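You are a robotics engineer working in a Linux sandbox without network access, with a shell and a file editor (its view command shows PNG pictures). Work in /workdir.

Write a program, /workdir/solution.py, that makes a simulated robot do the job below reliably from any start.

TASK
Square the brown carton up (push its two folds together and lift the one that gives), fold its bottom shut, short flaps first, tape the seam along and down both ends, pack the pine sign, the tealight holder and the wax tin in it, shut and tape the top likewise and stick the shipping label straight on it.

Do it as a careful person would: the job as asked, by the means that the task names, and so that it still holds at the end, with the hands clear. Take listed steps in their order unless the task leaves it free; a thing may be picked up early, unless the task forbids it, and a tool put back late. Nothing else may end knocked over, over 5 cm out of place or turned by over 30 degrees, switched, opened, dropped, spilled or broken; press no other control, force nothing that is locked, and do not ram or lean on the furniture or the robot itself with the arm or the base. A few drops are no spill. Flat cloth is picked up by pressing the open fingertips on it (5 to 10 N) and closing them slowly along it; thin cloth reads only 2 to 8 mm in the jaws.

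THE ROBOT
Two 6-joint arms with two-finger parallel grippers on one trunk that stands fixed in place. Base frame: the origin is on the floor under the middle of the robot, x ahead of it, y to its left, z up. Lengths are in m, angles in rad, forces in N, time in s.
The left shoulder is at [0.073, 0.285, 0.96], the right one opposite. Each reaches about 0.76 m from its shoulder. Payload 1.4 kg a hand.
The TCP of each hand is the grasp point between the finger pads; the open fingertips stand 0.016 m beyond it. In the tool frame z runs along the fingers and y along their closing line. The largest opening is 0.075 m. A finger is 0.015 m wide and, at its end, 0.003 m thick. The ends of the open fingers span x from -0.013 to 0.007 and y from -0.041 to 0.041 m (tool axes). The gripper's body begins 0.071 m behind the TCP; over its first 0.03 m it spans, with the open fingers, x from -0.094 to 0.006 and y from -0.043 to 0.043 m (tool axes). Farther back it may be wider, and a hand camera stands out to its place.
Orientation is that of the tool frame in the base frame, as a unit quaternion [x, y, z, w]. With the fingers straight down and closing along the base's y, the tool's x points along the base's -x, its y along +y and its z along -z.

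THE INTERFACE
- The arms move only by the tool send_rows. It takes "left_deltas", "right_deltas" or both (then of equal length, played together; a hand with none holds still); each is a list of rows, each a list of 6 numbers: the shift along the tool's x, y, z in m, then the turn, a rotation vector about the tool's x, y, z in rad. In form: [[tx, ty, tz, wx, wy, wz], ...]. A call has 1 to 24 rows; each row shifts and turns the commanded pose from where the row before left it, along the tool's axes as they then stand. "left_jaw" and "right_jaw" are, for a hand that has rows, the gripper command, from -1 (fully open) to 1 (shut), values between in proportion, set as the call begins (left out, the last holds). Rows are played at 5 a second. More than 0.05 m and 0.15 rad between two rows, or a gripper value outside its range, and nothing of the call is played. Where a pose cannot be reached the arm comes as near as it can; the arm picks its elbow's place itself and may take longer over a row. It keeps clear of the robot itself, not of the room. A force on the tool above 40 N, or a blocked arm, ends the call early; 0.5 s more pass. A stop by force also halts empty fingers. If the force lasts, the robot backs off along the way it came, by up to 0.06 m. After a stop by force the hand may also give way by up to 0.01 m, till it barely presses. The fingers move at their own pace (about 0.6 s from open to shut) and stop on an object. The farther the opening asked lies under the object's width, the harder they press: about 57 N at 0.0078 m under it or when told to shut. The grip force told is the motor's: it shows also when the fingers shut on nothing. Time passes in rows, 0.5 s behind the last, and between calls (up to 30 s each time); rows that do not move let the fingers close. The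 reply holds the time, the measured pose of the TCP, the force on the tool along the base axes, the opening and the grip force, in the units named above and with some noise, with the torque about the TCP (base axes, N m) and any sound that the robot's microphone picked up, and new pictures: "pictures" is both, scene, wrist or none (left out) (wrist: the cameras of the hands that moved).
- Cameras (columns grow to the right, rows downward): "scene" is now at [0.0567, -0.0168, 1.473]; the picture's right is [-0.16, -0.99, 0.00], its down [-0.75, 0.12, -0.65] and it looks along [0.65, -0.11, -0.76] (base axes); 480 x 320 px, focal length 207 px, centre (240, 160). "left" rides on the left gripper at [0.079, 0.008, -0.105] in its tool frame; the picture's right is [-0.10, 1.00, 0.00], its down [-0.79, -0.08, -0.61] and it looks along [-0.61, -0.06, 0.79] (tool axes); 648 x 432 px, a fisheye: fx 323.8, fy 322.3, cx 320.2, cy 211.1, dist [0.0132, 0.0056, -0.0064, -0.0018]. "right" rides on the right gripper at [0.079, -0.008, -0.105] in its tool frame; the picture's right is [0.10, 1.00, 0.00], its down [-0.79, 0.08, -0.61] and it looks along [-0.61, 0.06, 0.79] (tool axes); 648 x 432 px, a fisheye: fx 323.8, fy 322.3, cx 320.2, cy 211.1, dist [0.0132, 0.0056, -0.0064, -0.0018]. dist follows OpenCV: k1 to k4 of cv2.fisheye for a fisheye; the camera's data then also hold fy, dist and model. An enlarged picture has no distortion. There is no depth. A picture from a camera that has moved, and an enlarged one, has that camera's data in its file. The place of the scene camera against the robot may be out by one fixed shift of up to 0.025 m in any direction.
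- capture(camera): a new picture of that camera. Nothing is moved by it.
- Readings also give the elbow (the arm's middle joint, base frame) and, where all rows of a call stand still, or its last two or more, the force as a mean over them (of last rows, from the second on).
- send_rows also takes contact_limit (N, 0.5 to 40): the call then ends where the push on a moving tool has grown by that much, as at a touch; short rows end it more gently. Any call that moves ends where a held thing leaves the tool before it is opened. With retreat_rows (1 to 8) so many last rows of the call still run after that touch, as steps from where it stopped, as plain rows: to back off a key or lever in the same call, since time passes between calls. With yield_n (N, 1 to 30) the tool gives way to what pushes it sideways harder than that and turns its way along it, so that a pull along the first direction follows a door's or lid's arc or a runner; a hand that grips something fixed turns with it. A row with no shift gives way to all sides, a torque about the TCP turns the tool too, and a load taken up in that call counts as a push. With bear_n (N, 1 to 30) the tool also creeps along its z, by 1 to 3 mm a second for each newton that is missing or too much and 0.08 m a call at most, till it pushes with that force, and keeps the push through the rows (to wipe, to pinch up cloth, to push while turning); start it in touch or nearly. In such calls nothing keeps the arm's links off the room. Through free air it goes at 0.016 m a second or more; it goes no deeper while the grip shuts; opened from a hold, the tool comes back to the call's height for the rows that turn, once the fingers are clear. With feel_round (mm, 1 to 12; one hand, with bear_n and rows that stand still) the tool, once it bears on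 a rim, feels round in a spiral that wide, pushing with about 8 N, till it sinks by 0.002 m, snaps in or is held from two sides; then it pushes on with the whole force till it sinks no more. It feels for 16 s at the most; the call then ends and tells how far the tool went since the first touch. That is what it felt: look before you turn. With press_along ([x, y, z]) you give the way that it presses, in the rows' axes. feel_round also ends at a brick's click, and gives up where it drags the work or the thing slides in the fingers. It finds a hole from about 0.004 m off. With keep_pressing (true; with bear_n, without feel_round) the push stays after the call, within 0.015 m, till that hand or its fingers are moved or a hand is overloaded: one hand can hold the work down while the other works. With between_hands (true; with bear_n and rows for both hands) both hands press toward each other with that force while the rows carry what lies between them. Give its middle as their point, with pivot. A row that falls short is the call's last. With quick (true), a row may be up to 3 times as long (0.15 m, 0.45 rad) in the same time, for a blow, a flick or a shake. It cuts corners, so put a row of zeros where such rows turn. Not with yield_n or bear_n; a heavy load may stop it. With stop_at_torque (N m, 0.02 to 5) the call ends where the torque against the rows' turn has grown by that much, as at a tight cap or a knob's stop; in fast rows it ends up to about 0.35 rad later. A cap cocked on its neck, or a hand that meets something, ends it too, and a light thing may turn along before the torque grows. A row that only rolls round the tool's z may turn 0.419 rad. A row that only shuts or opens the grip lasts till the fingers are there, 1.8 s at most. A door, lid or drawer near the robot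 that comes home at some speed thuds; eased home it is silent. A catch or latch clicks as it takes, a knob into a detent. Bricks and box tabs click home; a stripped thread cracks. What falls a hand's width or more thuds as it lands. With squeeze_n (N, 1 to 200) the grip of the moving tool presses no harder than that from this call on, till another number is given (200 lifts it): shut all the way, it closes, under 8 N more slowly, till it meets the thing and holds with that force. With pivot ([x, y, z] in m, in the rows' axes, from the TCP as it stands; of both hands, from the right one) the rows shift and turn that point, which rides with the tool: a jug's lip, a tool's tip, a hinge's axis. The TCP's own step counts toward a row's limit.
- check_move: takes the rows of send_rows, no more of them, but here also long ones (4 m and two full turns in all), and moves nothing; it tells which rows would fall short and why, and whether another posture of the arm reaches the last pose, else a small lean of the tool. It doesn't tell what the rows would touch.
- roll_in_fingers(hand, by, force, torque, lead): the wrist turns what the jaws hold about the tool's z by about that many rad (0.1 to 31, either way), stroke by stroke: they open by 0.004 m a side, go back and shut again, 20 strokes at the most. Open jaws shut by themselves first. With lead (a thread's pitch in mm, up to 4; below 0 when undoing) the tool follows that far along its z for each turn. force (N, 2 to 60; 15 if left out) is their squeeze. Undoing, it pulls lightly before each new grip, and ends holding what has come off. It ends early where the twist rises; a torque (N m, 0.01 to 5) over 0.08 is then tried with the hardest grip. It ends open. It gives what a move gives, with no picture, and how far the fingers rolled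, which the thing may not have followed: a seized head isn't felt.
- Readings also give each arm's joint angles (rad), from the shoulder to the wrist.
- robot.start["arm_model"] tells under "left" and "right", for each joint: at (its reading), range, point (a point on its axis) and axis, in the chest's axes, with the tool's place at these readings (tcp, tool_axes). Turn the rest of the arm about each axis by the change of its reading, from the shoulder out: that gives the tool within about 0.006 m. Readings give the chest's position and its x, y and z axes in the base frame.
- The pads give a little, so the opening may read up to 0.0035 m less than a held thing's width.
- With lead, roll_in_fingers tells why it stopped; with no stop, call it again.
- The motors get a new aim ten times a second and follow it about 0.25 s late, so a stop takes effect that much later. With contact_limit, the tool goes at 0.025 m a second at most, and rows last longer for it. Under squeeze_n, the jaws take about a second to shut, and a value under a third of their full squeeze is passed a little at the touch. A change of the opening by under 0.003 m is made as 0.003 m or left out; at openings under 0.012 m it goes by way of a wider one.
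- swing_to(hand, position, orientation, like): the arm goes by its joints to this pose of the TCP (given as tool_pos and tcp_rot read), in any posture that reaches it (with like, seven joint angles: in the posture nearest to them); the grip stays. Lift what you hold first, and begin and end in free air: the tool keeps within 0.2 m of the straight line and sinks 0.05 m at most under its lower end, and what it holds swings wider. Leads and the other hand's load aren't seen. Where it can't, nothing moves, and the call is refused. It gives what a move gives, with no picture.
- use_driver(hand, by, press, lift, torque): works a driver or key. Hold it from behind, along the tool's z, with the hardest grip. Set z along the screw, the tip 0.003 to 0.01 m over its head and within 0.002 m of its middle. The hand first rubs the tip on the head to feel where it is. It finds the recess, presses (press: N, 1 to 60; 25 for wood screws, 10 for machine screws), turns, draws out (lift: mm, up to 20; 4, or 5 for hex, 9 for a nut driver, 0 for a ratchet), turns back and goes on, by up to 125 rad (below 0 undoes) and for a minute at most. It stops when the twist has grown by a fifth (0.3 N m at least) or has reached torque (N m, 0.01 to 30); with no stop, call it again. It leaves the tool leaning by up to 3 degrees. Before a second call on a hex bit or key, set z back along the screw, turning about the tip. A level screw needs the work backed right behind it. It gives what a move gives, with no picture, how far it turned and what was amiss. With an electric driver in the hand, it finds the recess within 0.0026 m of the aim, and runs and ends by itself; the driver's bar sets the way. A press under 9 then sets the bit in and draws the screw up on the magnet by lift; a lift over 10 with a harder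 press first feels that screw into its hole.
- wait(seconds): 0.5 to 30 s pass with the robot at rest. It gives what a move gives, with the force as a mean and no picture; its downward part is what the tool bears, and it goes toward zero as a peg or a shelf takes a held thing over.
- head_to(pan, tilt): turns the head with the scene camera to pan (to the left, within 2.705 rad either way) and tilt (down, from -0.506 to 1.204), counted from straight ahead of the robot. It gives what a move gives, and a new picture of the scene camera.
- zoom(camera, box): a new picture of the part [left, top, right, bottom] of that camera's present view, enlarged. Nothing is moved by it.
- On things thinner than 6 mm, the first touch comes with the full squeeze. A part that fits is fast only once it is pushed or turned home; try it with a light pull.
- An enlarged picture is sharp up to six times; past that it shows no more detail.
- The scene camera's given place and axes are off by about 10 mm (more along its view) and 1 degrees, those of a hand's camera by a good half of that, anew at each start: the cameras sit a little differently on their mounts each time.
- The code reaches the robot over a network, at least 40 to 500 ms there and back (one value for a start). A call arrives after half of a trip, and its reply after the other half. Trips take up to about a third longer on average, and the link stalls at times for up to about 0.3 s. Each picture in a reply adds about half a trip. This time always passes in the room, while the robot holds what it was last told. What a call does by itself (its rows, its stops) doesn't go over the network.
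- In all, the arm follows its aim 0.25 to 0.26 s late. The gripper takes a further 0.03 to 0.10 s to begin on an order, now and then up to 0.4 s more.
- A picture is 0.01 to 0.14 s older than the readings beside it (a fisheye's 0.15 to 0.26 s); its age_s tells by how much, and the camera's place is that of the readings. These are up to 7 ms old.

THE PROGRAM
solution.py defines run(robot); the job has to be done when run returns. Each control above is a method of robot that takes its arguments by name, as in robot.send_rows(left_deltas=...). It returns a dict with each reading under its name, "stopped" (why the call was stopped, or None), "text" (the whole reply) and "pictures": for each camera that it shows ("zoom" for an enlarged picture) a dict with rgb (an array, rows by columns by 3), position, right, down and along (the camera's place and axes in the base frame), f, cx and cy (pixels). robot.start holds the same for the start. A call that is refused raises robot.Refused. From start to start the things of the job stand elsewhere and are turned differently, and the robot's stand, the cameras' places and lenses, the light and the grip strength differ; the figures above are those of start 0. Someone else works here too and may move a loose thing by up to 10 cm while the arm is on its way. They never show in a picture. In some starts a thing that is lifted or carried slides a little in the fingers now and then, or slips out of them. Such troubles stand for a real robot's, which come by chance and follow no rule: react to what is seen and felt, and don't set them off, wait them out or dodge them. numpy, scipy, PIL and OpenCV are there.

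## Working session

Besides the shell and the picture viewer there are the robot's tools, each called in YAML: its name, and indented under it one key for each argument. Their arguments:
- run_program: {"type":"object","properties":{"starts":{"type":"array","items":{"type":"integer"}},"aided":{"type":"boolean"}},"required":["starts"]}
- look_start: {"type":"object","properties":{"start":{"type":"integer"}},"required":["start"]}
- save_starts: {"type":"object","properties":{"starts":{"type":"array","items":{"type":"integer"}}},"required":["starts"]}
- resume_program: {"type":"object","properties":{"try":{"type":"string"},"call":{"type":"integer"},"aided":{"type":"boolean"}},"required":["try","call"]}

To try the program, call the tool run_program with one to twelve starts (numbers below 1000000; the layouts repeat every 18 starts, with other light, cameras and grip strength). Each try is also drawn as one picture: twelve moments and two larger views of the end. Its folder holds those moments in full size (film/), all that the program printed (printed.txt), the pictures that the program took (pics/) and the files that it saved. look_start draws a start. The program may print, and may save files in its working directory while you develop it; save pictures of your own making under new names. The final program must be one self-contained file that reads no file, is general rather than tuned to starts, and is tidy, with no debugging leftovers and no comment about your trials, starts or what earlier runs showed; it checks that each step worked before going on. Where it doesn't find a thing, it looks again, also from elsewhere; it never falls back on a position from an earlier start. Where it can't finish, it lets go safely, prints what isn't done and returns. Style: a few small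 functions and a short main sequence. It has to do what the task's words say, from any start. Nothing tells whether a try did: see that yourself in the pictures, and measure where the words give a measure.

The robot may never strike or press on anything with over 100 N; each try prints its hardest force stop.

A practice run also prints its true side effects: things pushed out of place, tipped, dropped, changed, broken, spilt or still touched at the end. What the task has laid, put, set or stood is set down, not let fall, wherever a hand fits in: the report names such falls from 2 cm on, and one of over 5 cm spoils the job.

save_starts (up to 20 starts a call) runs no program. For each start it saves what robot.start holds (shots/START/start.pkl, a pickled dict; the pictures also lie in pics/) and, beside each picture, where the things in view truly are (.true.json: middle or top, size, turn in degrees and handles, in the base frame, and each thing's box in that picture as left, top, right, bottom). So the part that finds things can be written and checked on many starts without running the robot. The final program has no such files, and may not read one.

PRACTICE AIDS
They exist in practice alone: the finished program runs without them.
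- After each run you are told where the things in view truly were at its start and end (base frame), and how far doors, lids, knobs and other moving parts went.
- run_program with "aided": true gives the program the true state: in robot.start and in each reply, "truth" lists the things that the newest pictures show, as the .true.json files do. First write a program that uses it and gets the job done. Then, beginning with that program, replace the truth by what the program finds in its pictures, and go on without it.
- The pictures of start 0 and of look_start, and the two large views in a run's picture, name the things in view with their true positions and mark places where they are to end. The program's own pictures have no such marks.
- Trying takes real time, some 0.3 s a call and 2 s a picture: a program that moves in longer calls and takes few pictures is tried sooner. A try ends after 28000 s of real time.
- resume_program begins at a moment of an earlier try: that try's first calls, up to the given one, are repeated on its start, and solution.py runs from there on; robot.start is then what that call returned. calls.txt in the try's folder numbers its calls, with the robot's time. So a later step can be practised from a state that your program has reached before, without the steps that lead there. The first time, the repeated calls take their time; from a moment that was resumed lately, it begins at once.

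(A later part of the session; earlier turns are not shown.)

run_program:
  starts: [353,355,356,357,358,360,361,363,365,366,368,369]
  aided: true

```text
start 353: the program ran to its end; ended at 1340 s after 708 calls; force stops 1, the hardest at 40 N; side effects: none; picture: runs/243_start353/film.png
truly, at the start (base frame, m): brown carton middle [0.4, 0.024, 0.742], turned -97.0 degrees; pine sign middle [0.487, -0.344, 0.764], turned -94.0 degrees; brown carton inside top [0.356, 0.029, 0.818], turned -97.0 degrees; tealight holder middle [0.362, -0.38, 0.775], turned -100.0 degrees; wax tin middle [0.373, -0.283, 0.769], turned -96.0 degrees; shipping label middle [0.54, 0.426, 0.83], turned -86.0 degrees; black work board middle [0.481, 0.349, 0.747], turned -86.0 degrees; red tape gun middle [0.479, 0.281, 0.784], turned 4.0 degrees; label feeder middle [0.566, 0.428, 0.792], turned -86.0 degrees; red work board middle [0.418, -0.336, 0.747], turned -96.0 degrees; brown carton right bottom flap middle [0.294, -0.145, 0.744], turned to -0.0 degrees (shut 90.0, open 0.0); brown carton left bottom flap middle [0.319, 0.064, 0.748], turned to 0.0 degrees (shut 90.0, open 0.0)
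truly, at the end (base frame, m): brown carton middle [0.455, 0.021, 0.792], turned -101.0 degrees; shipping label middle [0.351, 0.029, 0.845], turned 168.0 degrees; red work board middle [0.418, -0.336, 0.747], turned -96.0 degrees; black work board middle [0.481, 0.349, 0.747], turned -86.0 degrees; red tape gun middle [0.482, 0.282, 0.784], turned 6.0 degrees; brown carton left wall middle [0.399, 0.138, 0.792], turned to 88.6 degrees (shut 90.0, open 0.0)
truly, parts that move: brown carton right bottom flap turns from 90 (shut) to 0 (open) degrees: -0 at the start, -44.1 to 172 on the way, 89.7 at the end; brown carton left bottom flap turns from 90 (shut) to 0 (open) degrees: 0 at the start, -44 to 172 on the way, 89.7 at the end; brown carton back bottom flap turns from 90 (shut) to 0 (open) degrees: 0 at the start, -7.5 to 90.7 on the way, 90 at the end; brown carton front bottom flap turns from 90 (shut) to 0 (open) degrees: 0 at the start, -1.2 to 90.6 on the way, 90 at the end; brown carton left wall turns from 90 (shut) to 0 (open) degrees: 2 at the start, 2 to 135 on the way, 88.6 at the end; brown carton left top flap turns from 90 (shut) to 0 (open) degrees: 0 at the start, -69.3 to 171.7 on the way, 93.7 at the end; brown carton front top flap turns from 90 (shut) to 0 (open) degrees: 0 at the start, -2.3 to 90.6 on the way, 90.5 at the end; brown carton back wall turns from 90 (shut) to 0 (open) degrees: 178 at the start, 45 to 178 on the way, 91.4 at the end
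#158 T square_up>push_folds>push>play>play: the arm was stopped: stopped in row 8 (right hand): the force on the tool passed its limit at 40 N (the readin
DONE to step 16 #707

start 355: the program ran to its end; ended at 1288 s after 701 calls; force stops 0; side effects: none; picture: runs/243_start355/film.png
truly, at the start (base frame, m): pine sign middle [0.571, -0.465, 0.764], turned -73.0 degrees; brown carton inside top [0.408, 0.0, 0.818], turned -80.0 degrees; tealight holder middle [0.469, -0.545, 0.775], turned -79.0 degrees; wax tin middle [0.443, -0.451, 0.769], turned -75.0 degrees; shipping label middle [0.629, 0.382, 0.83], turned -92.0 degrees; brown carton left bottom flap middle [0.363, 0.023, 0.748], turned to 0.0 degrees (shut 90.0, open 0.0); brown carton front bottom flap middle [0.365, -0.008, 0.742], turned to 0.0 degrees (shut 90.0, open 0.0); brown carton left wall middle [0.447, 0.037, 0.748], turned to 2.0 degrees (shut 90.0, open 0.0); brown carton back bottom flap middle [0.391, -0.155, 0.751], turned to 0.0 degrees (shut 90.0, open 0.0); brown carton right bottom flap middle [0.4, -0.184, 0.744], turned to -0.0 degrees (shut 90.0, open 0.0); brown carton left top flap middle [0.531, 0.052, 0.748], turned to 0.0 degrees (shut 90.0, open 0.0); brown carton back wall middle [0.478, -0.14, 0.751], turned to 178.0 degrees (shut 90.0, open 0.0); brown carton front top flap middle [0.54, 0.023, 0.742], turned to 0.0 degrees (shut 90.0, open 0.0); red work board middle [0.504, -0.484, 0.747], turned -75.0 degrees; brown carton back top flap middle [0.566, -0.125, 0.751], turned to 0.0 degrees (shut 90.0, open 0.0); red tape gun middle [0.553, 0.245, 0.784], turned -2.0 degrees
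truly, at the end (base frame, m): brown carton middle [0.47, 0.014, 0.792], turned -98.0 degrees; shipping label middle [0.368, 0.029, 0.845], turned 171.0 degrees; red work board middle [0.504, -0.484, 0.747], turned -75.0 degrees; brown carton left wall middle [0.409, 0.133, 0.792], turned to 92.1 degrees (shut 90.0, open 0.0)
truly, parts that move: brown carton left bottom flap turns from 90 (shut) to 0 (open) degrees: 0 at the start, -45.3 to 172 on the way, 89.7 at the end; brown carton front bottom flap turns from 90 (shut) to 0 (open) degrees: 0 at the start, -1.4 to 90.5 on the way, 90 at the end; brown carton left wall turns from 90 (shut) to 0 (open) degrees: 2 at the start, 2 to 135 on the way, 92.1 at the end; brown carton back bottom flap turns from 90 (shut) to 0 (open) degrees: 0 at the start, -8.6 to 90.4 on the way, 90 at the end; brown carton right bottom flap turns from 90 (shut) to 0 (open) degrees: -0 at the start, -44.4 to 172 on the way, 89.7 at the end; brown carton left top flap turns from 90 (shut) to 0 (open) degrees: 0 at the start, -70 to 172 on the way, 93.6 at the end; brown carton back wall turns from 90 (shut) to 0 (open) degrees: 178 at the start, 45 to 178 on the way, 87.9 at the end; brown carton front top flap turns from 90 (shut) to 0 (open) degrees: 0 at the start, -2 to 90.5 on the way, 90.5 at the end
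DONE to step 16 #700

start 356: the program ran to its end; ended at 1281 s after 696 calls; force stops 0; side effects: none; picture: runs/243_start356/film.png
truly, at the start (base frame, m): brown carton middle [0.33, -0.005, 0.742], turned -90.0 degrees; pine sign middle [0.267, -0.421, 0.764], turned 57.0 degrees; brown carton inside top [0.285, -0.005, 0.818], turned -90.0 degrees; tealight holder middle [0.394, -0.45, 0.775], turned 51.0 degrees; wax tin middle [0.337, -0.53, 0.769], turned 55.0 degrees; shipping label middle [0.405, 0.357, 0.83], turned -90.0 degrees; label feeder middle [0.431, 0.357, 0.792], turned -90.0 degrees; black work board middle [0.34, 0.285, 0.747], turned -90.0 degrees; red tape gun middle [0.334, 0.217, 0.784], turned 0.0 degrees; brown carton back wall middle [0.33, -0.155, 0.751], turned to 178.0 degrees (shut 90.0, open 0.0); brown carton back bottom flap middle [0.241, -0.155, 0.751], turned to 0.0 degrees (shut 90.0, open 0.0); brown carton back top flap middle [0.419, -0.155, 0.751], turned to 0.0 degrees (shut 90.0, open 0.0); red work board middle [0.324, -0.462, 0.747], turned 55.0 degrees; brown carton front bottom flap middle [0.241, -0.005, 0.742], turned to 0.0 degrees (shut 90.0, open 0.0); brown carton front top flap middle [0.419, -0.005, 0.742], turned to 0.0 degrees (shut 90.0, open 0.0); carton leaflet middle [0.598, -0.08, 0.873], turned -90.0 degrees
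truly, at the end (base frame, m): brown carton middle [0.426, -0.051, 0.792], turned -123.0 degrees; shipping label middle [0.338, 0.008, 0.845], turned 146.0 degrees; red work board middle [0.324, -0.462, 0.747], turned 55.0 degrees; label feeder middle [0.431, 0.357, 0.792], turned -90.0 degrees; black work board middle [0.34, 0.285, 0.747], turned -90.0 degrees; red tape gun middle [0.331, 0.217, 0.784], turned 1.0 degrees; brown carton right wall middle [0.305, -0.097, 0.792], turned to 92.2 degrees (shut 90.0, open 0.0)
truly, parts that move: brown carton back wall turns from 90 (shut) to 0 (open) degrees: 178 at the start, 45 to 178 on the way, 87.8 at the end; brown carton back bottom flap turns from 90 (shut) to 0 (open) degrees: 0 at the start, -6.3 to 90.4 on the way, 90 at the end; brown carton back top flap turns from 90 (shut) to 0 (open) degrees: 0 at the start, -1.4 to 90.5 on the way, 90.2 at the end; brown carton front bottom flap turns from 90 (shut) to 0 (open) degrees: 0 at the start, 0 to 90.5 on the way, 90 at the end; brown carton front top flap turns from 90 (shut) to 0 (open) degrees: 0 at the start, -3.8 to 90.6 on the way, 90.6 at the end; brown carton left top flap turns from 90 (shut) to 0 (open) degrees: 0 at the start, -69.8 to 172 on the way, 97.1 at the end; brown carton left wall turns from 90 (shut) to 0 (open) degrees: 2 at the start, 2 to 135 on the way, 92.2 at the end; brown carton left bottom flap turns from 90 (shut) to 0 (open) degrees: 0 at the start, -44.2 to 172 on the way, 89.7 at the end
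DONE to step 16 #695

start 357: the program ran to its end; ended at 1221 s after 637 calls; force stops 0; side effects: none; picture: runs/243_start357/film.png
truly, at the start (base frame, m): brown carton middle [0.305, -0.014, 0.742], turned -92.0 degrees; pine sign middle [0.345, -0.432, 0.764], turned 2.0 degrees; brown carton inside top [0.26, -0.012, 0.818], turned -92.0 degrees; tealight holder middle [0.395, -0.552, 0.775], turned -4.0 degrees; wax tin middle [0.297, -0.551, 0.769], turned 0.0 degrees; shipping label middle [0.42, 0.341, 0.83], turned -89.0 degrees; label feeder middle [0.446, 0.342, 0.792], turned -89.0 degrees; black work board middle [0.356, 0.268, 0.747], turned -89.0 degrees; red tape gun middle [0.351, 0.2, 0.784], turned 1.0 degrees; brown carton back wall middle [0.299, -0.164, 0.751], turned to 178.0 degrees (shut 90.0, open 0.0); brown carton back bottom flap middle [0.211, -0.16, 0.751], turned to 0.0 degrees (shut 90.0, open 0.0); brown carton back top flap middle [0.388, -0.167, 0.751], turned to 0.0 degrees (shut 90.0, open 0.0); red work board middle [0.345, -0.502, 0.747], turned 0.0 degrees; carton leaflet middle [0.574, -0.141, 0.873], turned -92.0 degrees; brown carton front bottom flap middle [0.216, -0.011, 0.742], turned to 0.0 degrees (shut 90.0, open 0.0); brown carton front top flap middle [0.394, -0.017, 0.742], turned to 0.0 degrees (shut 90.0, open 0.0)
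truly, at the end (base frame, m): brown carton middle [0.405, -0.063, 0.792], turned -121.0 degrees; shipping label middle [0.318, -0.012, 0.846], turned 148.0 degrees; red work board middle [0.345, -0.502, 0.747], turned 0.0 degrees; label feeder middle [0.446, 0.342, 0.792], turned -89.0 degrees; black work board middle [0.357, 0.268, 0.747], turned -89.0 degrees; red tape gun middle [0.35, 0.204, 0.784], turned 3.0 degrees; brown carton right wall middle [0.285, -0.112, 0.792], turned to 92.3 degrees (shut 90.0, open 0.0)
truly, parts that move: brown carton back wall turns from 90 (shut) to 0 (open) degrees: 178 at the start, 45 to 178 on the way, 87.7 at the end; brown carton back bottom flap turns from 90 (shut) to 0 (open) degrees: 0 at the start, -8.9 to 90.4 on the way, 90 at the end; brown carton back top flap turns from 90 (shut) to 0 (open) degrees: 0 at the start, -0.7 to 90.4 on the way, 90.3 at the end; brown carton front bottom flap turns from 90 (shut) to 0 (open) degrees: 0 at the start, 0 to 90.5 on the way, 90 at the end; brown carton front top flap turns from 90 (shut) to 0 (open) degrees: 0 at the start, -1.9 to 90.5 on the way, 90.5 at the end; brown carton left top flap turns from 90 (shut) to 0 (open) degrees: 0 at the start, -70.1 to 172 on the way, 92.8 at the end; brown carton left wall turns from 90 (shut) to 0 (open) degrees: 2 at the start, 2 to 135 on the way, 92.3 at the end; brown carton left bottom flap turns from 90 (shut) to 0 (open) degrees: 0 at the start, -44.5 to 172 on the way, 89.7 at the end
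DONE to step 16 #636

start 358: the program ran to its end; ended at 1403 s after 715 calls; force stops 0; side effects: none; picture: runs/243_start358/film.png
truly, at the start (base frame, m): pine sign middle [0.4, -0.382, 0.764], turned 99.0 degrees; brown carton inside top [0.244, 0.075, 0.818], turned -77.0 degrees; tealight holder middle [0.513, -0.317, 0.775], turned 93.0 degrees; wax tin middle [0.525, -0.414, 0.769], turned 97.0 degrees; shipping label middle [0.441, 0.447, 0.83], turned -85.0 degrees; brown carton left wall middle [0.28, 0.115, 0.748], turned to 2.0 degrees (shut 90.0, open 0.0); brown carton back wall middle [0.322, -0.06, 0.751], turned to 178.0 degrees (shut 90.0, open 0.0); brown carton back bottom flap middle [0.235, -0.081, 0.751], turned to 0.0 degrees (shut 90.0, open 0.0); brown carton left bottom flap middle [0.197, 0.095, 0.748], turned to 0.0 degrees (shut 90.0, open 0.0); brown carton front bottom flap middle [0.201, 0.065, 0.742], turned to 0.0 degrees (shut 90.0, open 0.0); brown carton left top flap middle [0.363, 0.134, 0.748], turned to 0.0 degrees (shut 90.0, open 0.0); brown carton front top flap middle [0.373, 0.106, 0.742], turned to 0.0 degrees (shut 90.0, open 0.0); brown carton back top flap middle [0.408, -0.04, 0.751], turned to 0.0 degrees (shut 90.0, open 0.0); carton leaflet middle [0.578, -0.021, 0.873], turned -90.0 degrees; red tape gun middle [0.382, 0.302, 0.784], turned 5.0 degrees; red work board middle [0.469, -0.373, 0.747], turned 97.0 degrees
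truly, at the end (base frame, m): brown carton middle [0.406, 0.021, 0.792], turned -100.0 degrees; shipping label middle [0.298, 0.025, 0.845], turned 170.0 degrees; black work board middle [0.382, 0.37, 0.747], turned -85.0 degrees; red tape gun middle [0.376, 0.302, 0.784], turned 5.0 degrees; red work board middle [0.469, -0.373, 0.747], turned 97.0 degrees; brown carton left wall middle [0.349, 0.137, 0.792], turned to 87.5 degrees (shut 90.0, open 0.0); brown carton left top flap middle [0.344, 0.099, 0.837], turned to 92.8 degrees (shut 90.0, open 0.0)
truly, parts that move: brown carton left wall turns from 90 (shut) to 0 (open) degrees: 2 at the start, 2 to 135 on the way, 87.5 at the end; brown carton back wall turns from 90 (shut) to 0 (open) degrees: 178 at the start, 45 to 178 on the way, 92.5 at the end; brown carton back bottom flap turns from 90 (shut) to 0 (open) degrees: 0 at the start, -9.5 to 90.5 on the way, 90 at the end; brown carton left bottom flap turns from 90 (shut) to 0 (open) degrees: 0 at the start, -44.2 to 172 on the way, 89.7 at the end; brown carton front bottom flap turns from 90 (shut) to 0 (open) degrees: 0 at the start, 0 to 90.4 on the way, 90 at the end; brown carton left top flap turns from 90 (shut) to 0 (open) degrees: 0 at the start, -69.2 to 172 on the way, 92.8 at the end; brown carton front top flap turns from 90 (shut) to 0 (open) degrees: 0 at the start, -2.4 to 90.4 on the way, 90.4 at the end; brown carton back top flap turns from 90 (shut) to 0 (open) degrees: 0 at the start, 0 to 90.5 on the way, 90 at the end
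DONE to step 16 #714

start 360: the program ran to its end; ended at 1274 s after 682 calls; force stops 0; side effects: none; picture: runs/243_start360/film.png
truly, at the start (base frame, m): pine sign middle [0.582, -0.487, 0.764], turned -94.0 degrees; brown carton inside top [0.386, -0.092, 0.818], turned -93.0 degrees; tealight holder middle [0.458, -0.525, 0.775], turned -100.0 degrees; wax tin middle [0.468, -0.427, 0.769], turned -96.0 degrees; shipping label middle [0.628, 0.351, 0.83], turned -87.0 degrees; brown carton left bottom flap middle [0.347, -0.06, 0.748], turned to 0.0 degrees (shut 90.0, open 0.0); brown carton front bottom flap middle [0.341, -0.09, 0.742], turned to 0.0 degrees (shut 90.0, open 0.0); brown carton left wall middle [0.432, -0.064, 0.748], turned to 2.0 degrees (shut 90.0, open 0.0); brown carton back bottom flap middle [0.334, -0.239, 0.751], turned to 0.0 degrees (shut 90.0, open 0.0); brown carton left top flap middle [0.516, -0.068, 0.748], turned to 0.0 degrees (shut 90.0, open 0.0); brown carton right bottom flap middle [0.337, -0.27, 0.744], turned to -0.0 degrees (shut 90.0, open 0.0); brown carton front top flap middle [0.519, -0.098, 0.742], turned to 0.0 degrees (shut 90.0, open 0.0); brown carton back wall middle [0.423, -0.244, 0.751], turned to 178.0 degrees (shut 90.0, open 0.0); red work board middle [0.513, -0.48, 0.747], turned -96.0 degrees; brown carton back top flap middle [0.512, -0.248, 0.751], turned to 0.0 degrees (shut 90.0, open 0.0); red tape gun middle [0.562, 0.208, 0.784], turned 3.0 degrees
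truly, at the end (base frame, m): brown carton middle [0.46, -0.008, 0.792], turned -98.0 degrees; shipping label middle [0.359, -0.002, 0.845], turned 171.0 degrees; red work board middle [0.513, -0.48, 0.747], turned -96.0 degrees
truly, parts that move: brown carton left bottom flap turns from 90 (shut) to 0 (open) degrees: 0 at the start, -44.3 to 172 on the way, 89.7 at the end; brown carton front bottom flap turns from 90 (shut) to 0 (open) degrees: 0 at the start, -1.4 to 90.6 on the way, 90 at the end; brown carton left wall turns from 90 (shut) to 0 (open) degrees: 2 at the start, 2 to 135 on the way, 92.3 at the end; brown carton back bottom flap turns from 90 (shut) to 0 (open) degrees: 0 at the start, -11.9 to 90.4 on the way, 90 at the end; brown carton left top flap turns from 90 (shut) to 0 (open) degrees: 0 at the start, -70 to 171.6 on the way, 91.6 at the end; brown carton right bottom flap turns from 90 (shut) to 0 (open) degrees: -0 at the start, -44.2 to 172 on the way, 89.7 at the end; brown carton front top flap turns from 90 (shut) to 0 (open) degrees: 0 at the start, -2.1 to 90.4 on the way, 90.4 at the end; brown carton back wall turns from 90 (shut) to 0 (open) degrees: 178 at the start, 45 to 178 on the way, 87.7 at the end
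#383 T pack>pick_good: the fingers have come down on the pine sign
DONE to step 16 #681

start 361: the program ran to its end; ended at 1311 s after 686 calls; force stops 0; side effects: none; picture: runs/243_start361/film.png
truly, at the start (base frame, m): pine sign middle [0.591, -0.479, 0.764], turned -143.0 degrees; brown carton inside top [0.385, 0.045, 0.818], turned -90.0 degrees; tealight holder middle [0.481, -0.409, 0.775], turned -149.0 degrees; wax tin middle [0.562, -0.354, 0.769], turned -145.0 degrees; shipping label middle [0.505, 0.407, 0.83], turned -90.0 degrees; brown carton left bottom flap middle [0.345, 0.075, 0.748], turned to 0.0 degrees (shut 90.0, open 0.0); brown carton front bottom flap middle [0.341, 0.045, 0.742], turned to 0.0 degrees (shut 90.0, open 0.0); brown carton left wall middle [0.43, 0.075, 0.748], turned to 2.0 degrees (shut 90.0, open 0.0); brown carton back bottom flap middle [0.341, -0.105, 0.751], turned to 0.0 degrees (shut 90.0, open 0.0); red tape gun middle [0.434, 0.267, 0.784], turned 0.0 degrees; brown carton right bottom flap middle [0.345, -0.135, 0.744], turned to -0.0 degrees (shut 90.0, open 0.0); brown carton left top flap middle [0.515, 0.075, 0.748], turned to 0.0 degrees (shut 90.0, open 0.0); brown carton back wall middle [0.43, -0.105, 0.751], turned to 178.0 degrees (shut 90.0, open 0.0); brown carton front top flap middle [0.519, 0.045, 0.742], turned to 0.0 degrees (shut 90.0, open 0.0); black work board middle [0.44, 0.335, 0.747], turned -90.0 degrees; brown carton right wall middle [0.43, -0.135, 0.744], turned to 2.0 degrees (shut 90.0, open 0.0)
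truly, at the end (base frame, m): brown carton middle [0.464, 0.023, 0.792], turned -99.0 degrees; shipping label middle [0.366, 0.029, 0.845], turned 170.0 degrees; black work board middle [0.44, 0.335, 0.747], turned -90.0 degrees; label feeder middle [0.531, 0.407, 0.792], turned -90.0 degrees; red tape gun middle [0.429, 0.266, 0.784], turned 0.0 degrees; red work board middle [0.551, -0.422, 0.747], turned -145.0 degrees; brown carton left wall middle [0.404, 0.143, 0.792], turned to 92.1 degrees (shut 90.0, open 0.0)
truly, parts that move: brown carton left bottom flap turns from 90 (shut) to 0 (open) degrees: 0 at the start, -45.1 to 172 on the way, 89.7 at the end; brown carton front bottom flap turns from 90 (shut) to 0 (open) degrees: 0 at the start, 0 to 90.5 on the way, 90 at the end; brown carton left wall turns from 90 (shut) to 0 (open) degrees: 2 at the start, 2 to 135 on the way, 92.1 at the end; brown carton back bottom flap turns from 90 (shut) to 0 (open) degrees: 0 at the start, -8.5 to 90.5 on the way, 90 at the end; brown carton right bottom flap turns from 90 (shut) to 0 (open) degrees: -0 at the start, -44.3 to 172 on the way, 89.7 at the end; brown carton left top flap turns from 90 (shut) to 0 (open) degrees: 0 at the start, -69.9 to 172 on the way, 93.3 at the end; brown carton back wall turns from 90 (shut) to 0 (open) degrees: 178 at the start, 45 to 178 on the way, 87.9 at the end; brown carton front top flap turns from 90 (shut) to 0 (open) degrees: 0 at the start, -1.8 to 90.5 on the way, 90.5 at the end
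#605 T put_label>lay_label>held_label: the label is not seen in the hand
DONE to step 16 #685

start 363: the program ran to its end; ended at 1317 s after 650 calls; force stops 0; side effects: none; picture: runs/243_start363/film.png
truly, at the start (base frame, m): pine sign middle [0.528, -0.335, 0.764], turned -68.0 degrees; brown carton inside top [0.348, 0.069, 0.818], turned -96.0 degrees; tealight holder middle [0.433, -0.423, 0.775], turned -74.0 degrees; wax tin middle [0.399, -0.331, 0.769], turned -70.0 degrees; shipping label middle [0.569, 0.494, 0.83], turned -93.0 degrees; brown carton left bottom flap middle [0.311, 0.103, 0.748], turned to 0.0 degrees (shut 90.0, open 0.0); brown carton front bottom flap middle [0.304, 0.073, 0.742], turned to 0.0 degrees (shut 90.0, open 0.0); brown carton left wall middle [0.396, 0.095, 0.748], turned to 2.0 degrees (shut 90.0, open 0.0); brown carton back bottom flap middle [0.289, -0.076, 0.751], turned to 0.0 degrees (shut 90.0, open 0.0); brown carton back wall middle [0.378, -0.085, 0.751], turned to 178.0 degrees (shut 90.0, open 0.0); brown carton left top flap middle [0.48, 0.086, 0.748], turned to 0.0 degrees (shut 90.0, open 0.0); brown carton front top flap middle [0.481, 0.056, 0.742], turned to 0.0 degrees (shut 90.0, open 0.0); brown carton back top flap middle [0.466, -0.093, 0.751], turned to 0.0 degrees (shut 90.0, open 0.0); red work board middle [0.463, -0.359, 0.747], turned -70.0 degrees; red tape gun middle [0.491, 0.358, 0.784], turned -3.0 degrees; carton leaflet middle [0.689, 0.014, 0.873], turned -91.0 degrees
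truly, at the end (base frame, m): brown carton middle [0.457, 0.019, 0.792], turned -100.0 degrees; shipping label middle [0.354, 0.035, 0.845], turned 170.0 degrees; red work board middle [0.463, -0.359, 0.747], turned -70.0 degrees; black work board middle [0.501, 0.426, 0.747], turned -93.0 degrees; red tape gun middle [0.498, 0.362, 0.784], turned -1.0 degrees
truly, parts that move: brown carton left bottom flap turns from 90 (shut) to 0 (open) degrees: 0 at the start, -44.2 to 172 on the way, 89.7 at the end; brown carton front bottom flap turns from 90 (shut) to 0 (open) degrees: 0 at the start, -1.5 to 90.7 on the way, 90 at the end; brown carton left wall turns from 90 (shut) to 0 (open) degrees: 2 at the start, 2 to 135 on the way, 90.6 at the end; brown carton back bottom flap turns from 90 (shut) to 0 (open) degrees: 0 at the start, -12 to 90.6 on the way, 90 at the end; brown carton back wall turns from 90 (shut) to 0 (open) degrees: 178 at the start, 45 to 178 on the way, 89.4 at the end; brown carton left top flap turns from 90 (shut) to 0 (open) degrees: 0 at the start, -69.4 to 172 on the way, 93.9 at the end; brown carton front top flap turns from 90 (shut) to 0 (open) degrees: 0 at the start, -3.3 to 90.7 on the way, 90.6 at the end; brown carton back top flap turns from 90 (shut) to 0 (open) degrees: 0 at the start, 0 to 90.7 on the way, 90.4 at the end
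DONE to step 16 #649

start 365: the program ran to its end; ended at 1355 s after 732 calls; force stops 0; side effects: none; picture: runs/243_start365/film.png
truly, at the start (base frame, m): pine sign middle [0.377, -0.387, 0.764], turned 84.0 degrees; brown carton inside top [0.402, 0.066, 0.818], turned -104.0 degrees; tealight holder middle [0.502, -0.354, 0.775], turned 78.0 degrees; wax tin middle [0.489, -0.451, 0.769], turned 82.0 degrees; shipping label middle [0.571, 0.445, 0.83], turned -85.0 degrees; brown carton front bottom flap middle [0.359, 0.077, 0.742], turned to 0.0 degrees (shut 90.0, open 0.0); brown carton left bottom flap middle [0.369, 0.105, 0.748], turned to 0.0 degrees (shut 90.0, open 0.0); brown carton back bottom flap middle [0.323, -0.069, 0.751], turned to 0.0 degrees (shut 90.0, open 0.0); brown carton left wall middle [0.452, 0.085, 0.748], turned to 2.0 degrees (shut 90.0, open 0.0); brown carton back wall middle [0.41, -0.09, 0.751], turned to 178.0 degrees (shut 90.0, open 0.0); brown carton back top flap middle [0.496, -0.111, 0.751], turned to 0.0 degrees (shut 90.0, open 0.0); brown carton left top flap middle [0.535, 0.065, 0.748], turned to 0.0 degrees (shut 90.0, open 0.0); brown carton front top flap middle [0.531, 0.035, 0.742], turned to 0.0 degrees (shut 90.0, open 0.0); red work board middle [0.446, -0.396, 0.747], turned 82.0 degrees; red tape gun middle [0.511, 0.3, 0.784], turned 5.0 degrees; carton leaflet middle [0.694, -0.012, 0.873], turned -89.0 degrees
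truly, at the end (base frame, m): brown carton middle [0.454, 0.02, 0.792], turned -101.0 degrees; shipping label middle [0.353, 0.022, 0.845], turned 168.0 degrees; red work board middle [0.446, -0.396, 0.747], turned 82.0 degrees; black work board middle [0.512, 0.368, 0.747], turned -85.0 degrees; red tape gun middle [0.514, 0.299, 0.784], turned 4.0 degrees; brown carton left wall middle [0.398, 0.136, 0.792], turned to 87.4 degrees (shut 90.0, open 0.0)
truly, parts that move: brown carton front bottom flap turns from 90 (shut) to 0 (open) degrees: 0 at the start, 0 to 90.4 on the way, 90 at the end; brown carton left bottom flap turns from 90 (shut) to 0 (open) degrees: 0 at the start, -44.3 to 172 on the way, 89.7 at the end; brown carton back bottom flap turns from 90 (shut) to 0 (open) degrees: 0 at the start, -9.8 to 90.4 on the way, 90 at the end; brown carton left wall turns from 90 (shut) to 0 (open) degrees: 2 at the start, 2 to 135 on the way, 87.4 at the end; brown carton back wall turns from 90 (shut) to 0 (open) degrees: 178 at the start, 45 to 178 on the way, 92.6 at the end; brown carton back top flap turns from 90 (shut) to 0 (open) degrees: 0 at the start, 0 to 90.4 on the way, 90.1 at the end; brown carton left top flap turns from 90 (shut) to 0 (open) degrees: 0 at the start, -69.5 to 171.2 on the way, 91.9 at the end; brown carton front top flap turns from 90 (shut) to 0 (open) degrees: 0 at the start, -3.2 to 90.4 on the way, 90.4 at the end
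DONE to step 16 #731

start 366: the program ran to its end; ended at 1405 s after 728 calls; force stops 0; side effects: none; picture: runs/243_start366/film.png
truly, at the start (base frame, m): pine sign middle [0.512, -0.523, 0.764], turned -168.0 degrees; brown carton inside top [0.466, 0.028, 0.818], turned -107.0 degrees; tealight holder middle [0.442, -0.414, 0.775], turned -174.0 degrees; wax tin middle [0.538, -0.396, 0.769], turned -170.0 degrees; shipping label middle [0.646, 0.452, 0.83], turned -87.0 degrees; brown carton left bottom flap middle [0.437, 0.069, 0.748], turned to 0.0 degrees (shut 90.0, open 0.0); brown carton front bottom flap middle [0.424, 0.041, 0.742], turned to 0.0 degrees (shut 90.0, open 0.0); brown carton back bottom flap middle [0.38, -0.102, 0.751], turned to 0.0 degrees (shut 90.0, open 0.0); brown carton back wall middle [0.464, -0.128, 0.751], turned to 178.0 degrees (shut 90.0, open 0.0); brown carton left wall middle [0.518, 0.044, 0.748], turned to 2.0 degrees (shut 90.0, open 0.0); brown carton back top flap middle [0.549, -0.155, 0.751], turned to 0.0 degrees (shut 90.0, open 0.0); brown carton left top flap middle [0.599, 0.019, 0.748], turned to 0.0 degrees (shut 90.0, open 0.0); brown carton front top flap middle [0.594, -0.011, 0.742], turned to 0.0 degrees (shut 90.0, open 0.0); red work board middle [0.5, -0.454, 0.747], turned -170.0 degrees; red tape gun middle [0.582, 0.309, 0.784], turned 3.0 degrees
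truly, at the end (base frame, m): brown carton middle [0.477, 0.018, 0.792], turned -98.0 degrees; shipping label middle [0.373, 0.033, 0.845], turned 170.0 degrees; red work board middle [0.5, -0.454, 0.747], turned -170.0 degrees
truly, parts that move: brown carton left bottom flap turns from 90 (shut) to 0 (open) degrees: 0 at the start, -43.8 to 172 on the way, 89.8 at the end; brown carton front bottom flap turns from 90 (shut) to 0 (open) degrees: 0 at the start, 0 to 90.5 on the way, 90.1 at the end; brown carton back bottom flap turns from 90 (shut) to 0 (open) degrees: 0 at the start, -10.1 to 90.4 on the way, 90.1 at the end; brown carton back wall turns from 90 (shut) to 0 (open) degrees: 178 at the start, 45 to 178 on the way, 87.8 at the end; brown carton left wall turns from 90 (shut) to 0 (open) degrees: 2 at the start, 2 to 135 on the way, 92.2 at the end; brown carton back top flap turns from 90 (shut) to 0 (open) degrees: 0 at the start, -1.7 to 90.4 on the way, 90 at the end; brown carton left top flap turns from 90 (shut) to 0 (open) degrees: 0 at the start, -69.2 to 172 on the way, 91.7 at the end; brown carton front top flap turns from 90 (shut) to 0 (open) degrees: 0 at the start, -2.7 to 90.5 on the way, 90.5 at the end
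DONE to step 16 #727

start 368: the program ran to its end; ended at 1194 s after 651 calls; force stops 0; side effects: none; picture: runs/243_start368/film.png
truly, at the start (base frame, m): pine sign middle [0.448, -0.312, 0.764], turned 32.0 degrees; brown carton inside top [0.312, 0.089, 0.818], turned -88.0 degrees; tealight holder middle [0.552, -0.391, 0.775], turned 26.0 degrees; wax tin middle [0.467, -0.44, 0.769], turned 30.0 degrees; shipping label middle [0.481, 0.473, 0.83], turned -90.0 degrees; brown carton left bottom flap middle [0.271, 0.118, 0.748], turned to 0.0 degrees (shut 90.0, open 0.0); brown carton left wall middle [0.356, 0.121, 0.748], turned to 2.0 degrees (shut 90.0, open 0.0); brown carton front bottom flap middle [0.268, 0.087, 0.742], turned to 0.0 degrees (shut 90.0, open 0.0); brown carton left top flap middle [0.441, 0.124, 0.748], turned to 0.0 degrees (shut 90.0, open 0.0); brown carton front top flap middle [0.446, 0.094, 0.742], turned to 0.0 degrees (shut 90.0, open 0.0); brown carton back bottom flap middle [0.274, -0.062, 0.751], turned to 0.0 degrees (shut 90.0, open 0.0); brown carton back wall middle [0.363, -0.059, 0.751], turned to 178.0 degrees (shut 90.0, open 0.0); red tape gun middle [0.409, 0.334, 0.784], turned 0.0 degrees; brown carton back top flap middle [0.451, -0.056, 0.751], turned to 0.0 degrees (shut 90.0, open 0.0); black work board middle [0.416, 0.401, 0.747], turned -90.0 degrees; carton leaflet middle [0.652, 0.021, 0.873], turned -90.0 degrees
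truly, at the end (base frame, m): brown carton middle [0.458, 0.013, 0.792], turned -100.0 degrees; shipping label middle [0.357, 0.026, 0.845], turned 169.0 degrees; black work board middle [0.416, 0.401, 0.747], turned -90.0 degrees; red tape gun middle [0.427, 0.336, 0.784], turned 0.0 degrees; red work board middle [0.484, -0.377, 0.747], turned 30.0 degrees; brown carton left wall middle [0.401, 0.13, 0.792], turned to 89.1 degrees (shut 90.0, open 0.0)
truly, parts that move: brown carton left bottom flap turns from 90 (shut) to 0 (open) degrees: 0 at the start, -44.7 to 172 on the way, 89.7 at the end; brown carton left wall turns from 90 (shut) to 0 (open) degrees: 2 at the start, 2 to 135 on the way, 89.1 at the end; brown carton front bottom flap turns from 90 (shut) to 0 (open) degrees: 0 at the start, -1 to 90.8 on the way, 90 at the end; brown carton left top flap turns from 90 (shut) to 0 (open) degrees: 0 at the start, -69.8 to 172 on the way, 95.7 at the end; brown carton front top flap turns from 90 (shut) to 0 (open) degrees: 0 at the start, -2.9 to 90.6 on the way, 90.6 at the end; brown carton back bottom flap turns from 90 (shut) to 0 (open) degrees: 0 at the start, -8 to 90.7 on the way, 90 at the end; brown carton back wall turns from 90 (shut) to 0 (open) degrees: 178 at the start, 45 to 178 on the way, 90.9 at the end; brown carton back top flap turns from 90 (shut) to 0 (open) degrees: 0 at the start, 0 to 90.7 on the way, 90.2 at the end
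DONE to step 16 #650

start 369: the program ran to its end; ended at 1265 s after 723 calls; force stops 0; side effects: none; picture: runs/243_start369/film.png
truly, at the start (base frame, m): pine sign middle [0.41, -0.355, 0.764], turned 16.0 degrees; brown carton inside top [0.332, -0.01, 0.818], turned -88.0 degrees; tealight holder middle [0.489, -0.459, 0.775], turned 10.0 degrees; wax tin middle [0.394, -0.484, 0.769], turned 14.0 degrees; shipping label middle [0.566, 0.392, 0.83], turned -89.0 degrees; brown carton left bottom flap middle [0.29, 0.019, 0.748], turned to 0.0 degrees (shut 90.0, open 0.0); brown carton front bottom flap middle [0.288, -0.012, 0.742], turned to 0.0 degrees (shut 90.0, open 0.0); brown carton left wall middle [0.375, 0.022, 0.748], turned to 2.0 degrees (shut 90.0, open 0.0); brown carton left top flap middle [0.46, 0.024, 0.748], turned to 0.0 degrees (shut 90.0, open 0.0); brown carton back bottom flap middle [0.293, -0.161, 0.751], turned to 0.0 degrees (shut 90.0, open 0.0); brown carton front top flap middle [0.465, -0.006, 0.742], turned to 0.0 degrees (shut 90.0, open 0.0); brown carton back wall middle [0.381, -0.158, 0.751], turned to 178.0 degrees (shut 90.0, open 0.0); brown carton right bottom flap middle [0.297, -0.191, 0.744], turned to -0.0 degrees (shut 90.0, open 0.0); brown carton right wall middle [0.382, -0.189, 0.744], turned to 2.0 degrees (shut 90.0, open 0.0); red work board middle [0.428, -0.423, 0.747], turned 14.0 degrees; brown carton back top flap middle [0.47, -0.155, 0.751], turned to 0.0 degrees (shut 90.0, open 0.0)
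truly, at the end (base frame, m): brown carton middle [0.451, -0.015, 0.792], turned -120.0 degrees; shipping label middle [0.356, 0.029, 0.845], turned 148.0 degrees; red work board middle [0.428, -0.423, 0.747], turned 14.0 degrees; black work board middle [0.502, 0.319, 0.747], turned -89.0 degrees; red tape gun middle [0.502, 0.254, 0.784], turned 0.0 degrees
truly, parts that move: brown carton left bottom flap turns from 90 (shut) to 0 (open) degrees: 0 at the start, -43.8 to 172 on the way, 89.7 at the end; brown carton front bottom flap turns from 90 (shut) to 0 (open) degrees: 0 at the start, 0 to 90.5 on the way, 90 at the end; brown carton left wall turns from 90 (shut) to 0 (open) degrees: 2 at the start, 2 to 135 on the way, 91.7 at the end; brown carton left top flap turns from 90 (shut) to 0 (open) degrees: 0 at the start, -69.5 to 172 on the way, 92.3 at the end; brown carton back bottom flap turns from 90 (shut) to 0 (open) degrees: 0 at the start, -9.2 to 90.4 on the way, 90 at the end; brown carton front top flap turns from 90 (shut) to 0 (open) degrees: 0 at the start, -1.9 to 90.5 on the way, 90.5 at the end; brown carton back wall turns from 90 (shut) to 0 (open) degrees: 178 at the start, 45 to 178 on the way, 88.3 at the end; brown carton right bottom flap turns from 90 (shut) to 0 (open) degrees: -0 at the start, -45 to 172 on the way, 89.7 at the end
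#626 T put_label>lay_label>held_label: the label is not seen in the hand
#656 T put_label>lay_label>held_label: the label is not seen in the hand
DONE to step 16 #722
```

```bash
cd /workdir && for s in 353 355 356 357 358 360 361 363 365 366 368 369; do echo "== $s"; grep -n "pinched\|off .* askew\|T put_label" runs/243_start$s/log.txt | cut -c1-200; done 2>&1 | head -120
```

```text
== 353
208:1247 #661 pinched (-2 -1 -2) gap 0.0128
209:1248 #662 pinched (0 -1 4) gap 0.0059
210:1250 #663 pinched (-7 -3 -11) gap 0.0002
214:1260 #670 off [ 0.007  0.002 -0.021] askew -2.1
216:1262 #672 off [-0.001  0.004 -0.025] askew 0.9
== 355
221:1185 #638 pinched (-2 -1 -2) gap 0.0127
222:1186 #639 pinched (-1 -1 1) gap 0.007
223:1188 #640 pinched (2 -1 2) gap 0.0032
224:1197 #647 pinched (-1 3 -1) gap 0.0132
225:1198 #648 pinched (0 5 3) gap 0.0065
226:1199 #649 pinched (-4 0 -9) gap 0.0
232:1210 #658 off [ 0.004  0.001 -0.021] askew -1.9
234:1211 #660 off [-0.001  0.001 -0.024] askew 0.0
== 356
231:1197 #650 pinched (-4 -5 -3) gap 0.0129
232:1198 #651 pinched (-3 -4 -5) gap 0.0059
233:1200 #652 pinched (-6 -4 -6) gap 0.0003
238:1212 #660 off [-0.    -0.009 -0.022] askew -1.0
240:1214 #662 off [ 0.001  0.    -0.025] askew 0.1
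== 357
198:1132 #591 pinched (0 -2 1) gap 0.0127
199:1134 #592 pinched (1 -1 0) gap 0.006
200:1135 #593 pinched (-10 0 -11) gap 0.0
204:1148 #601 off [ 0.017 -0.003 -0.023] askew 1.3
206:1150 #603 off [-0.001 -0.002 -0.023] askew 0.1
== 358
239:1311 #670 pinched (-2 -1 -3) gap 0.0129
240:1313 #671 pinched (1 -1 3) gap 0.0061
241:1314 #672 pinched (-7 -5 -11) gap 0.0
246:1325 #679 off [ 0.004  0.003 -0.022] askew -0.7
== 360
185:1181 #632 pinched (-2 0 -1) gap 0.0129
186:1182 #633 pinched (0 0 3) gap 0.0059
187:1184 #634 pinched (-6 -1 -11) gap 0.0
190:1194 #641 off [ 0.014  0.004 -0.021] askew -1.1
192:1196 #643 off [ 0.001  0.003 -0.02 ] askew 0.5
== 361
179:1156 #595 pinched (-3 -2 -2) gap 0.0128
180:1157 #596 pinched (-1 -2 2) gap 0.0056
181:1158 #597 pinched (-3 -3 -3) gap 0.0
185:#605 T put_label>lay_label>held_label: the label is not seen in the hand
199:1216 #636 pinched (-2 -2 -2) gap 0.013
200:1218 #637 pinched (0 0 4) gap 0.006
201:1219 #638 pinched (6 0 5) gap 0.0008
204:1229 #645 off [ 0.013  0.01  -0.023] askew -1.5
206:1231 #647 off [-0.    -0.001 -0.022] askew -0.6
== 363
178:1219 #602 pinched (0 -1 -2) gap 0.0128
179:1220 #603 pinched (1 -1 3) gap 0.0058
180:1222 #604 pinched (-1 -2 -5) gap 0.0002
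184:1233 #611 off [ 0.011 -0.    -0.025] askew -1.1
186:1235 #613 off [ 0.002 -0.001 -0.028] askew 0.4
== 365
236:1262 #681 pinched (0 -1 -1) gap 0.0128
237:1264 #682 pinched (0 -1 2) gap 0.0056
238:1265 #683 pinched (-3 -3 -9) gap 0.0
244:1276 #691 off [ 0.011  0.005 -0.022] askew -1.2
246:1278 #693 off [-0.002  0.002 -0.024] askew 0.3
== 366
209:1312 #679 pinched (0 0 -1) gap 0.0129
210:1314 #680 pinched (0 0 2) gap 0.0056
211:1315 #681 pinched (-1 -1 -5) gap 0.0
214:1325 #688 off [ 0.012  0.    -0.023] askew -0.9
216:1327 #690 off [ 0.003  0.001 -0.024] askew 0.7
== 368
189:1104 #602 pinched (-2 -1 -2) gap 0.0128
190:1105 #603 pinched (-1 -1 -1) gap 0.0069
191:1107 #604 pinched (-4 -4 -10) gap 0.0003
195:1116 #611 off [ 0.011 -0.    -0.024] askew -1.4
197:1118 #613 off [-0.002 -0.    -0.024] askew -0.2
== 369
175:1108 #616 pinched (-2 0 -1) gap 0.0127
176:1110 #617 pinched (2 0 5) gap 0.0058
177:1111 #618 pinched (-3 -1 -3) gap 0.0
181:#626 T put_label>lay_label>held_label: the label is not seen in the hand
193:1145 #646 pinched (-1 0 -1) gap 0.013
194:1146 #647 pinched (1 0 3) gap 0.006
195:1147 #648 pinched (9 3 14) gap 0.0
199:#656 T put_label>lay_label>held_label: the label is not seen in the hand
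211:1181 #676 pinched (-1 -2 -2) gap 0.013
212:1182 #677 pinched (1 -1 3) gap 0.006
213:1183 #678 pinched (6 0 6) gap 0.0005
216:1196 #686 off [ 0.017 -0.001 -0.021] askew -0.5
218:1198 #688 off [-0.004  0.004 -0.018] askew 0.5
```

```bash
cd /workdir && cat dev/l.sh dev/oo.py; grep -n "def label" -A32 src/d_eyes.py | head -120
```

```text
# l.sh run start from-pattern [n]
f=/workdir/runs/$1_start$2/log.txt; echo "== $2"; sed -n "/$3/,\$p" $f | grep -v "^level\|gun err\|tips\| span \|^Trouble" | sed 's/np.float64//g; s/the commanded pose.*//' | cut -c1-170 | awk '{k=$0; sub(/^ *[0-9]+ #[0-9]+ /,"",k); if(k!=p) print; p=k}' | head -${4:-40}
import sys,glob,cv2,numpy as np
# oo.py run cols scale start:call,call ...
a=sys.argv[1:]; ims=[]
for spec in a[3:]:
    s,calls=spec.split(':')
    fs=sorted(glob.glob('/workdir/runs/%s_start%s/o_*.jpg'%(a[0],s)))
    for c in calls.split(','):
        if '-' in c: lo,hi=map(int,c.split('-')); ims+=[cv2.imread(f) for f in fs if lo<=int(f[-8:-4])<=hi]
        else: ims.append(cv2.imread(min(fs,key=lambda f:abs(int(f[-8:-4])-int(c)))))
cols,sc=int(a[1]),float(a[2]); ims=[cv2.resize(i,None,fx=sc,fy=sc,interpolation=cv2.INTER_AREA) for i in ims]; ims+=[ims[0]*0]*(-len(ims)%cols)
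cv2.imwrite('/workdir/pics/a.png',np.vstack([np.hstack(ims[i:i+cols]) for i in range(0,len(ims),cols)])); print(len(ims))
```

```bash
cd /workdir && sed -n 168,222p runs/243_start369/log.txt | cut -c1-220; ls runs/243_start369/pics | tail -30; ls runs/243_start369/o_* | tail -40 | tr '\n' ' '; grep -n "label" src/d_*.py src/c_things.py | cut -c1-200
```

```text
1098 #606 STEP 15 laying the label on
label [0.572 0.394 0.52 ]
1098 #608 > peel_label
label [0.571 0.394 0.403]
label [0.571 0.394 0.481]
label [0.571 0.395 0.475]
label [0.572 0.395 0.388]
1108 #616 pinched (-2 0 -1) gap 0.0127
1110 #617 pinched (2 0 5) gap 0.0058
1111 #618 pinched (-3 -1 -3) gap 0.0
1115 #620 > lay_label
held label [   0.39     0.092 -108.14     0.951    1.607   31.319   16.483] {'name': 'shipping label', 'centre': [0.584, 0.4, 0.83], 'size': [0.076, 0.114, 0.0], 'yaw': -76.0, 'tilt': 0, 'foot_top_z': [0.83, 0.831]}
Trouble laying the label on: the label is not seen in the hand
#626 T put_label>lay_label>held_label: the label is not seen in the hand
1123 #627 > let_go
     #628 REACH left [0.382 0.076 0.968] [-0.3  0.8  1.1  1.6 -0.9  0.4] [-0.07]
     #629 REACH right [ 0.217 -0.502  1.024] [-0.9  0.1  1.5  1.6  0.   0. ] [-0.08]
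     #630 REACH left [0.407 0.109 0.981] [-0.2  0.8  1.   1.6 -0.8  0.5] [-0.07]
     #630 REACH right [ 0.225 -0.512  1.05 ] [-0.9  0.1  1.4  1.6  0.   0. ] [-0.07]
label [ 0.59   0.403 13.957]
1132 #638 > peel_label
label [ 0.59   0.403 13.775]
label [ 0.589  0.402 13.624]
label [ 0.59   0.403 13.698]
label [ 0.589  0.402 13.791]
1145 #646 pinched (-1 0 -1) gap 0.013
1146 #647 pinched (1 0 3) gap 0.006
1147 #648 pinched (9 3 14) gap 0.0
1151 #650 > lay_label
held label [   0.392    0.073 -110.05     0.95     2.385   31.166   18.459] {'name': 'shipping label', 'centre': [0.584, 0.4, 0.831], 'size': [0.076, 0.114, 0.0], 'yaw': -76.0, 'tilt': 0, 'foot_top_z': [0.83, 0.832]}
Trouble laying the label on: the label is not seen in the hand
#656 T put_label>lay_label>held_label: the label is not seen in the hand
1160 #657 > let_go
     #658 REACH left [0.383 0.075 0.968] [-0.3  0.8  1.1  1.6 -0.9  0.4] [-0.06]
     #659 REACH right [ 0.218 -0.498  1.017] [-0.8  0.1  1.5  1.6 -0.   0.1] [-0.07]
     #660 REACH left [0.406 0.109 0.981] [-0.2  0.8  1.   1.6 -0.8  0.4] [-0.06]
     #660 REACH right [ 0.226 -0.507  1.044] [-0.8  0.1  1.5  1.6 -0.   0.1] [-0.06]
label [ 0.59   0.403 13.76 ]
1169 #668 > peel_label
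label [ 0.59   0.403 13.806]
label [ 0.59   0.403 13.838]
label [ 0.59   0.403 13.854]
label [ 0.59   0.403 14.221]
1181 #676 pinched (-1 -2 -2) gap 0.013
1182 #677 pinched (1 -1 3) gap 0.006
1183 #678 pinched (6 0 6) gap 0.0005
1187 #680 > lay_label
held label [   0.355    0.061 -120.677    0.95     0.639   36.612   16.782] {'name': 'shipping label', 'centre': [0.338, 0.026, 0.9], 'size': [0.076, 0.114, 0.0], 'yaw': 149.0, 'tilt': 48, 'foot_top_z': [0.859, 0.94]}
1196 #686 off [ 0.017 -0.001 -0.021] askew -0.5
held label [   0.375    0.056 -121.752    0.947    2.063   36.942   17.166] {'name': 'shipping label', 'centre': [0.359, 0.021, 0.897], 'size': [0.076, 0.114, 0.0], 'yaw': 148.0, 'tilt': 48, 'foot_top_z': [0.855, 0.939]}
1198 #688 off [-0.004  0.004 -0.018] askew 0.5
     #693 REACH left [0.424 0.112 0.883] [-0.2  1.   0.9  1.6 -0.8  0.6] [-0.04]
1216 #695 STEP 16 rubbing the label on
     #696 REACH left [0.448 0.131 0.896] [-0.2  1.1  0.8  1.6 -0.8  0.6] [-0.06]
stuck [ -4. -12.] -1.6 {'name': 'shipping label', 'centre': [0.356, 0.029, 0.845], 'size': [0.076, 0.114, 0.0], 'yaw': 148.0, 'tilt': 0, 'foot_top_z': [0.844, 0.845]}
725_zoom.json
725_zoom.png
726_zoom.json
726_zoom.png
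727_zoom.json
727_zoom.png
729_zoom.json
729_zoom.png
737_zoom.json
737_zoom.png
740_zoom.json
740_zoom.png
742_zoom.json
742_zoom.png
744_zoom.json
744_zoom.png
752_zoom.json
752_zoom.png
756_zoom.json
756_zoom.png
764_zoom.json
764_zoom.png
770_zoom.json
770_zoom.png
778_zoom.json
778_zoom.png
779_zoom.json
779_zoom.png
780_scene.json
780_scene.png
runs/243_start369/o_0607.jpg runs/243_start369/o_0608.jpg runs/243_start369/o_0609.jpg runs/243_start369/o_0610.jpg runs/243_start369/o_0611.jpg runs/243_start369/o_0613.jpg runs/243_start369/o_0621.jpg runs/243_start369/o_0624.jpg runs/243_start369/o_0626.jpg runs/243_start369/o_0627.jpg runs/243_start369/o_0635.jpg runs/243_start369/o_0636.jpg runs/243_start369/o_0637.jpg runs/243_start369/o_0638.jpg runs/243_start369/o_0639.jpg runs/243_start369/o_0640.jpg runs/243_start369/o_0641.jpg runs/243_start369/o_0643.jpg runs/243_start369/o_0651.jpg runs/243_start369/o_0654.jpg runs/243_start369/o_0656.jpg runs/243_start369/o_0657.jpg runs/243_start369/o_0665.jpg runs/243_start369/o_0666.jpg runs/243_start369/o_0667.jpg runs/243_start369/o_0668.jpg runs/243_start369/o_0669.jpg runs/243_start369/o_0670.jpg runs/243_start369/o_0671.jpg runs/243_start369/o_0673.jpg runs/243_start369/o_0681.jpg runs/243_start369/o_0684.jpg runs/243_start369/o_0686.jpg runs/243_start369/o_0688.jpg runs/243_start369/o_0696.jpg runs/243_start369/o_0700.jpg runs/243_start369/o_0707.jpg runs/243_start369/o_0713.jpg runs/243_start369/o_0721.jpg runs/243_start369/o_0722.jpg src/d_find.py:22:    """The label feeder on the black board; the label overhangs it toward the robot."""
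src/d_find.py:62:def hanging_label(x):
src/d_find.py:63:    """The label's shape by (x, y, yaw, z) of its held end, and by how it is rolled, is pitched and droops."""
src/d_head.py:6:        self.mount, self.whole, self.site, self.fed_label, self.label_side = np.zeros(6), None, None, None, None
src/d_head.py:151:    def label(self):
src/d_head.py:152:        """The label on its feeder; its x points away from the robot."""
src/d_head.py:153:        was, shape = self.things.get('label', self.things['feeder']), slab(LABEL, LABEL_HEIGHT)
src/d_head.py:156:        shown, edges, coloured = view.quality(shape(x), 'white')  # DEV overlay(view, 'label q%.2f %.2f %.2f' % (shown, edges, coloured), shape(x)); print('label', x)
src/d_head.py:157:        expect(shown > 0.3 and edges > 0.15 and coloured > 0.5, 'the label is not found')
src/d_head.py:158:        self.things['label'] = standing(x, LABEL, LABEL_HEIGHT)
src/d_head.py:159:        self.fed_label = self.fed_label or self.things['label']
src/d_head.py:160:        return self.things['label']
src/d_head.py:162:    def label_waits(self):
src/d_head.py:164:            return self.label()
src/d_head.py:166:    def held_label(self, tcp, axes):
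src/d_head.py:167:        """The middle of the hanging label's free end, and the way that it points."""
src/d_head.py:170:        x = view.search(hanging_label, x, view.paint('white'), 0.02, 10, 0.004)[0]
src/d_head.py:171:        x = view.refine(hanging_label, x, [0.01, 0.01, 4, 0.003, 3, 5, 10], (8, 6, 3, 2))
src/d_head.py:172:        shown, edges, coloured = view.quality(hanging_label(x), 'white')  # DEV overlay(view, 'held q%.2f %.2f %.2f' % (shown, edges, coloured), hanging_label(x)); print('held label'
src/d_head.py:173:        expect(edges > 0.15 and coloured > 0.4, 'the label is not seen in the hand')
src/d_head.py:174:        start, run = hanging_label(x)[1][-1]
src/d_head.py:177:    def stuck_label(self, place):
src/d_head.py:178:        """By how much the label that lies near a place on the carton is askew."""
src/d_head.py:180:        x = fit(view, shape, 'white', [*place[:2], self.box.yaw + 90], 0.04, 20)  # DEV overlay(view, 'stuck q%.2f %.2f %.2f' % view.quality(shape(x), 'white'), shape(x)); print('stu
src/d_head.py:181:        expect(view.quality(shape(x), 'white')[2] > 0.5, 'the label is not on the carton')
```

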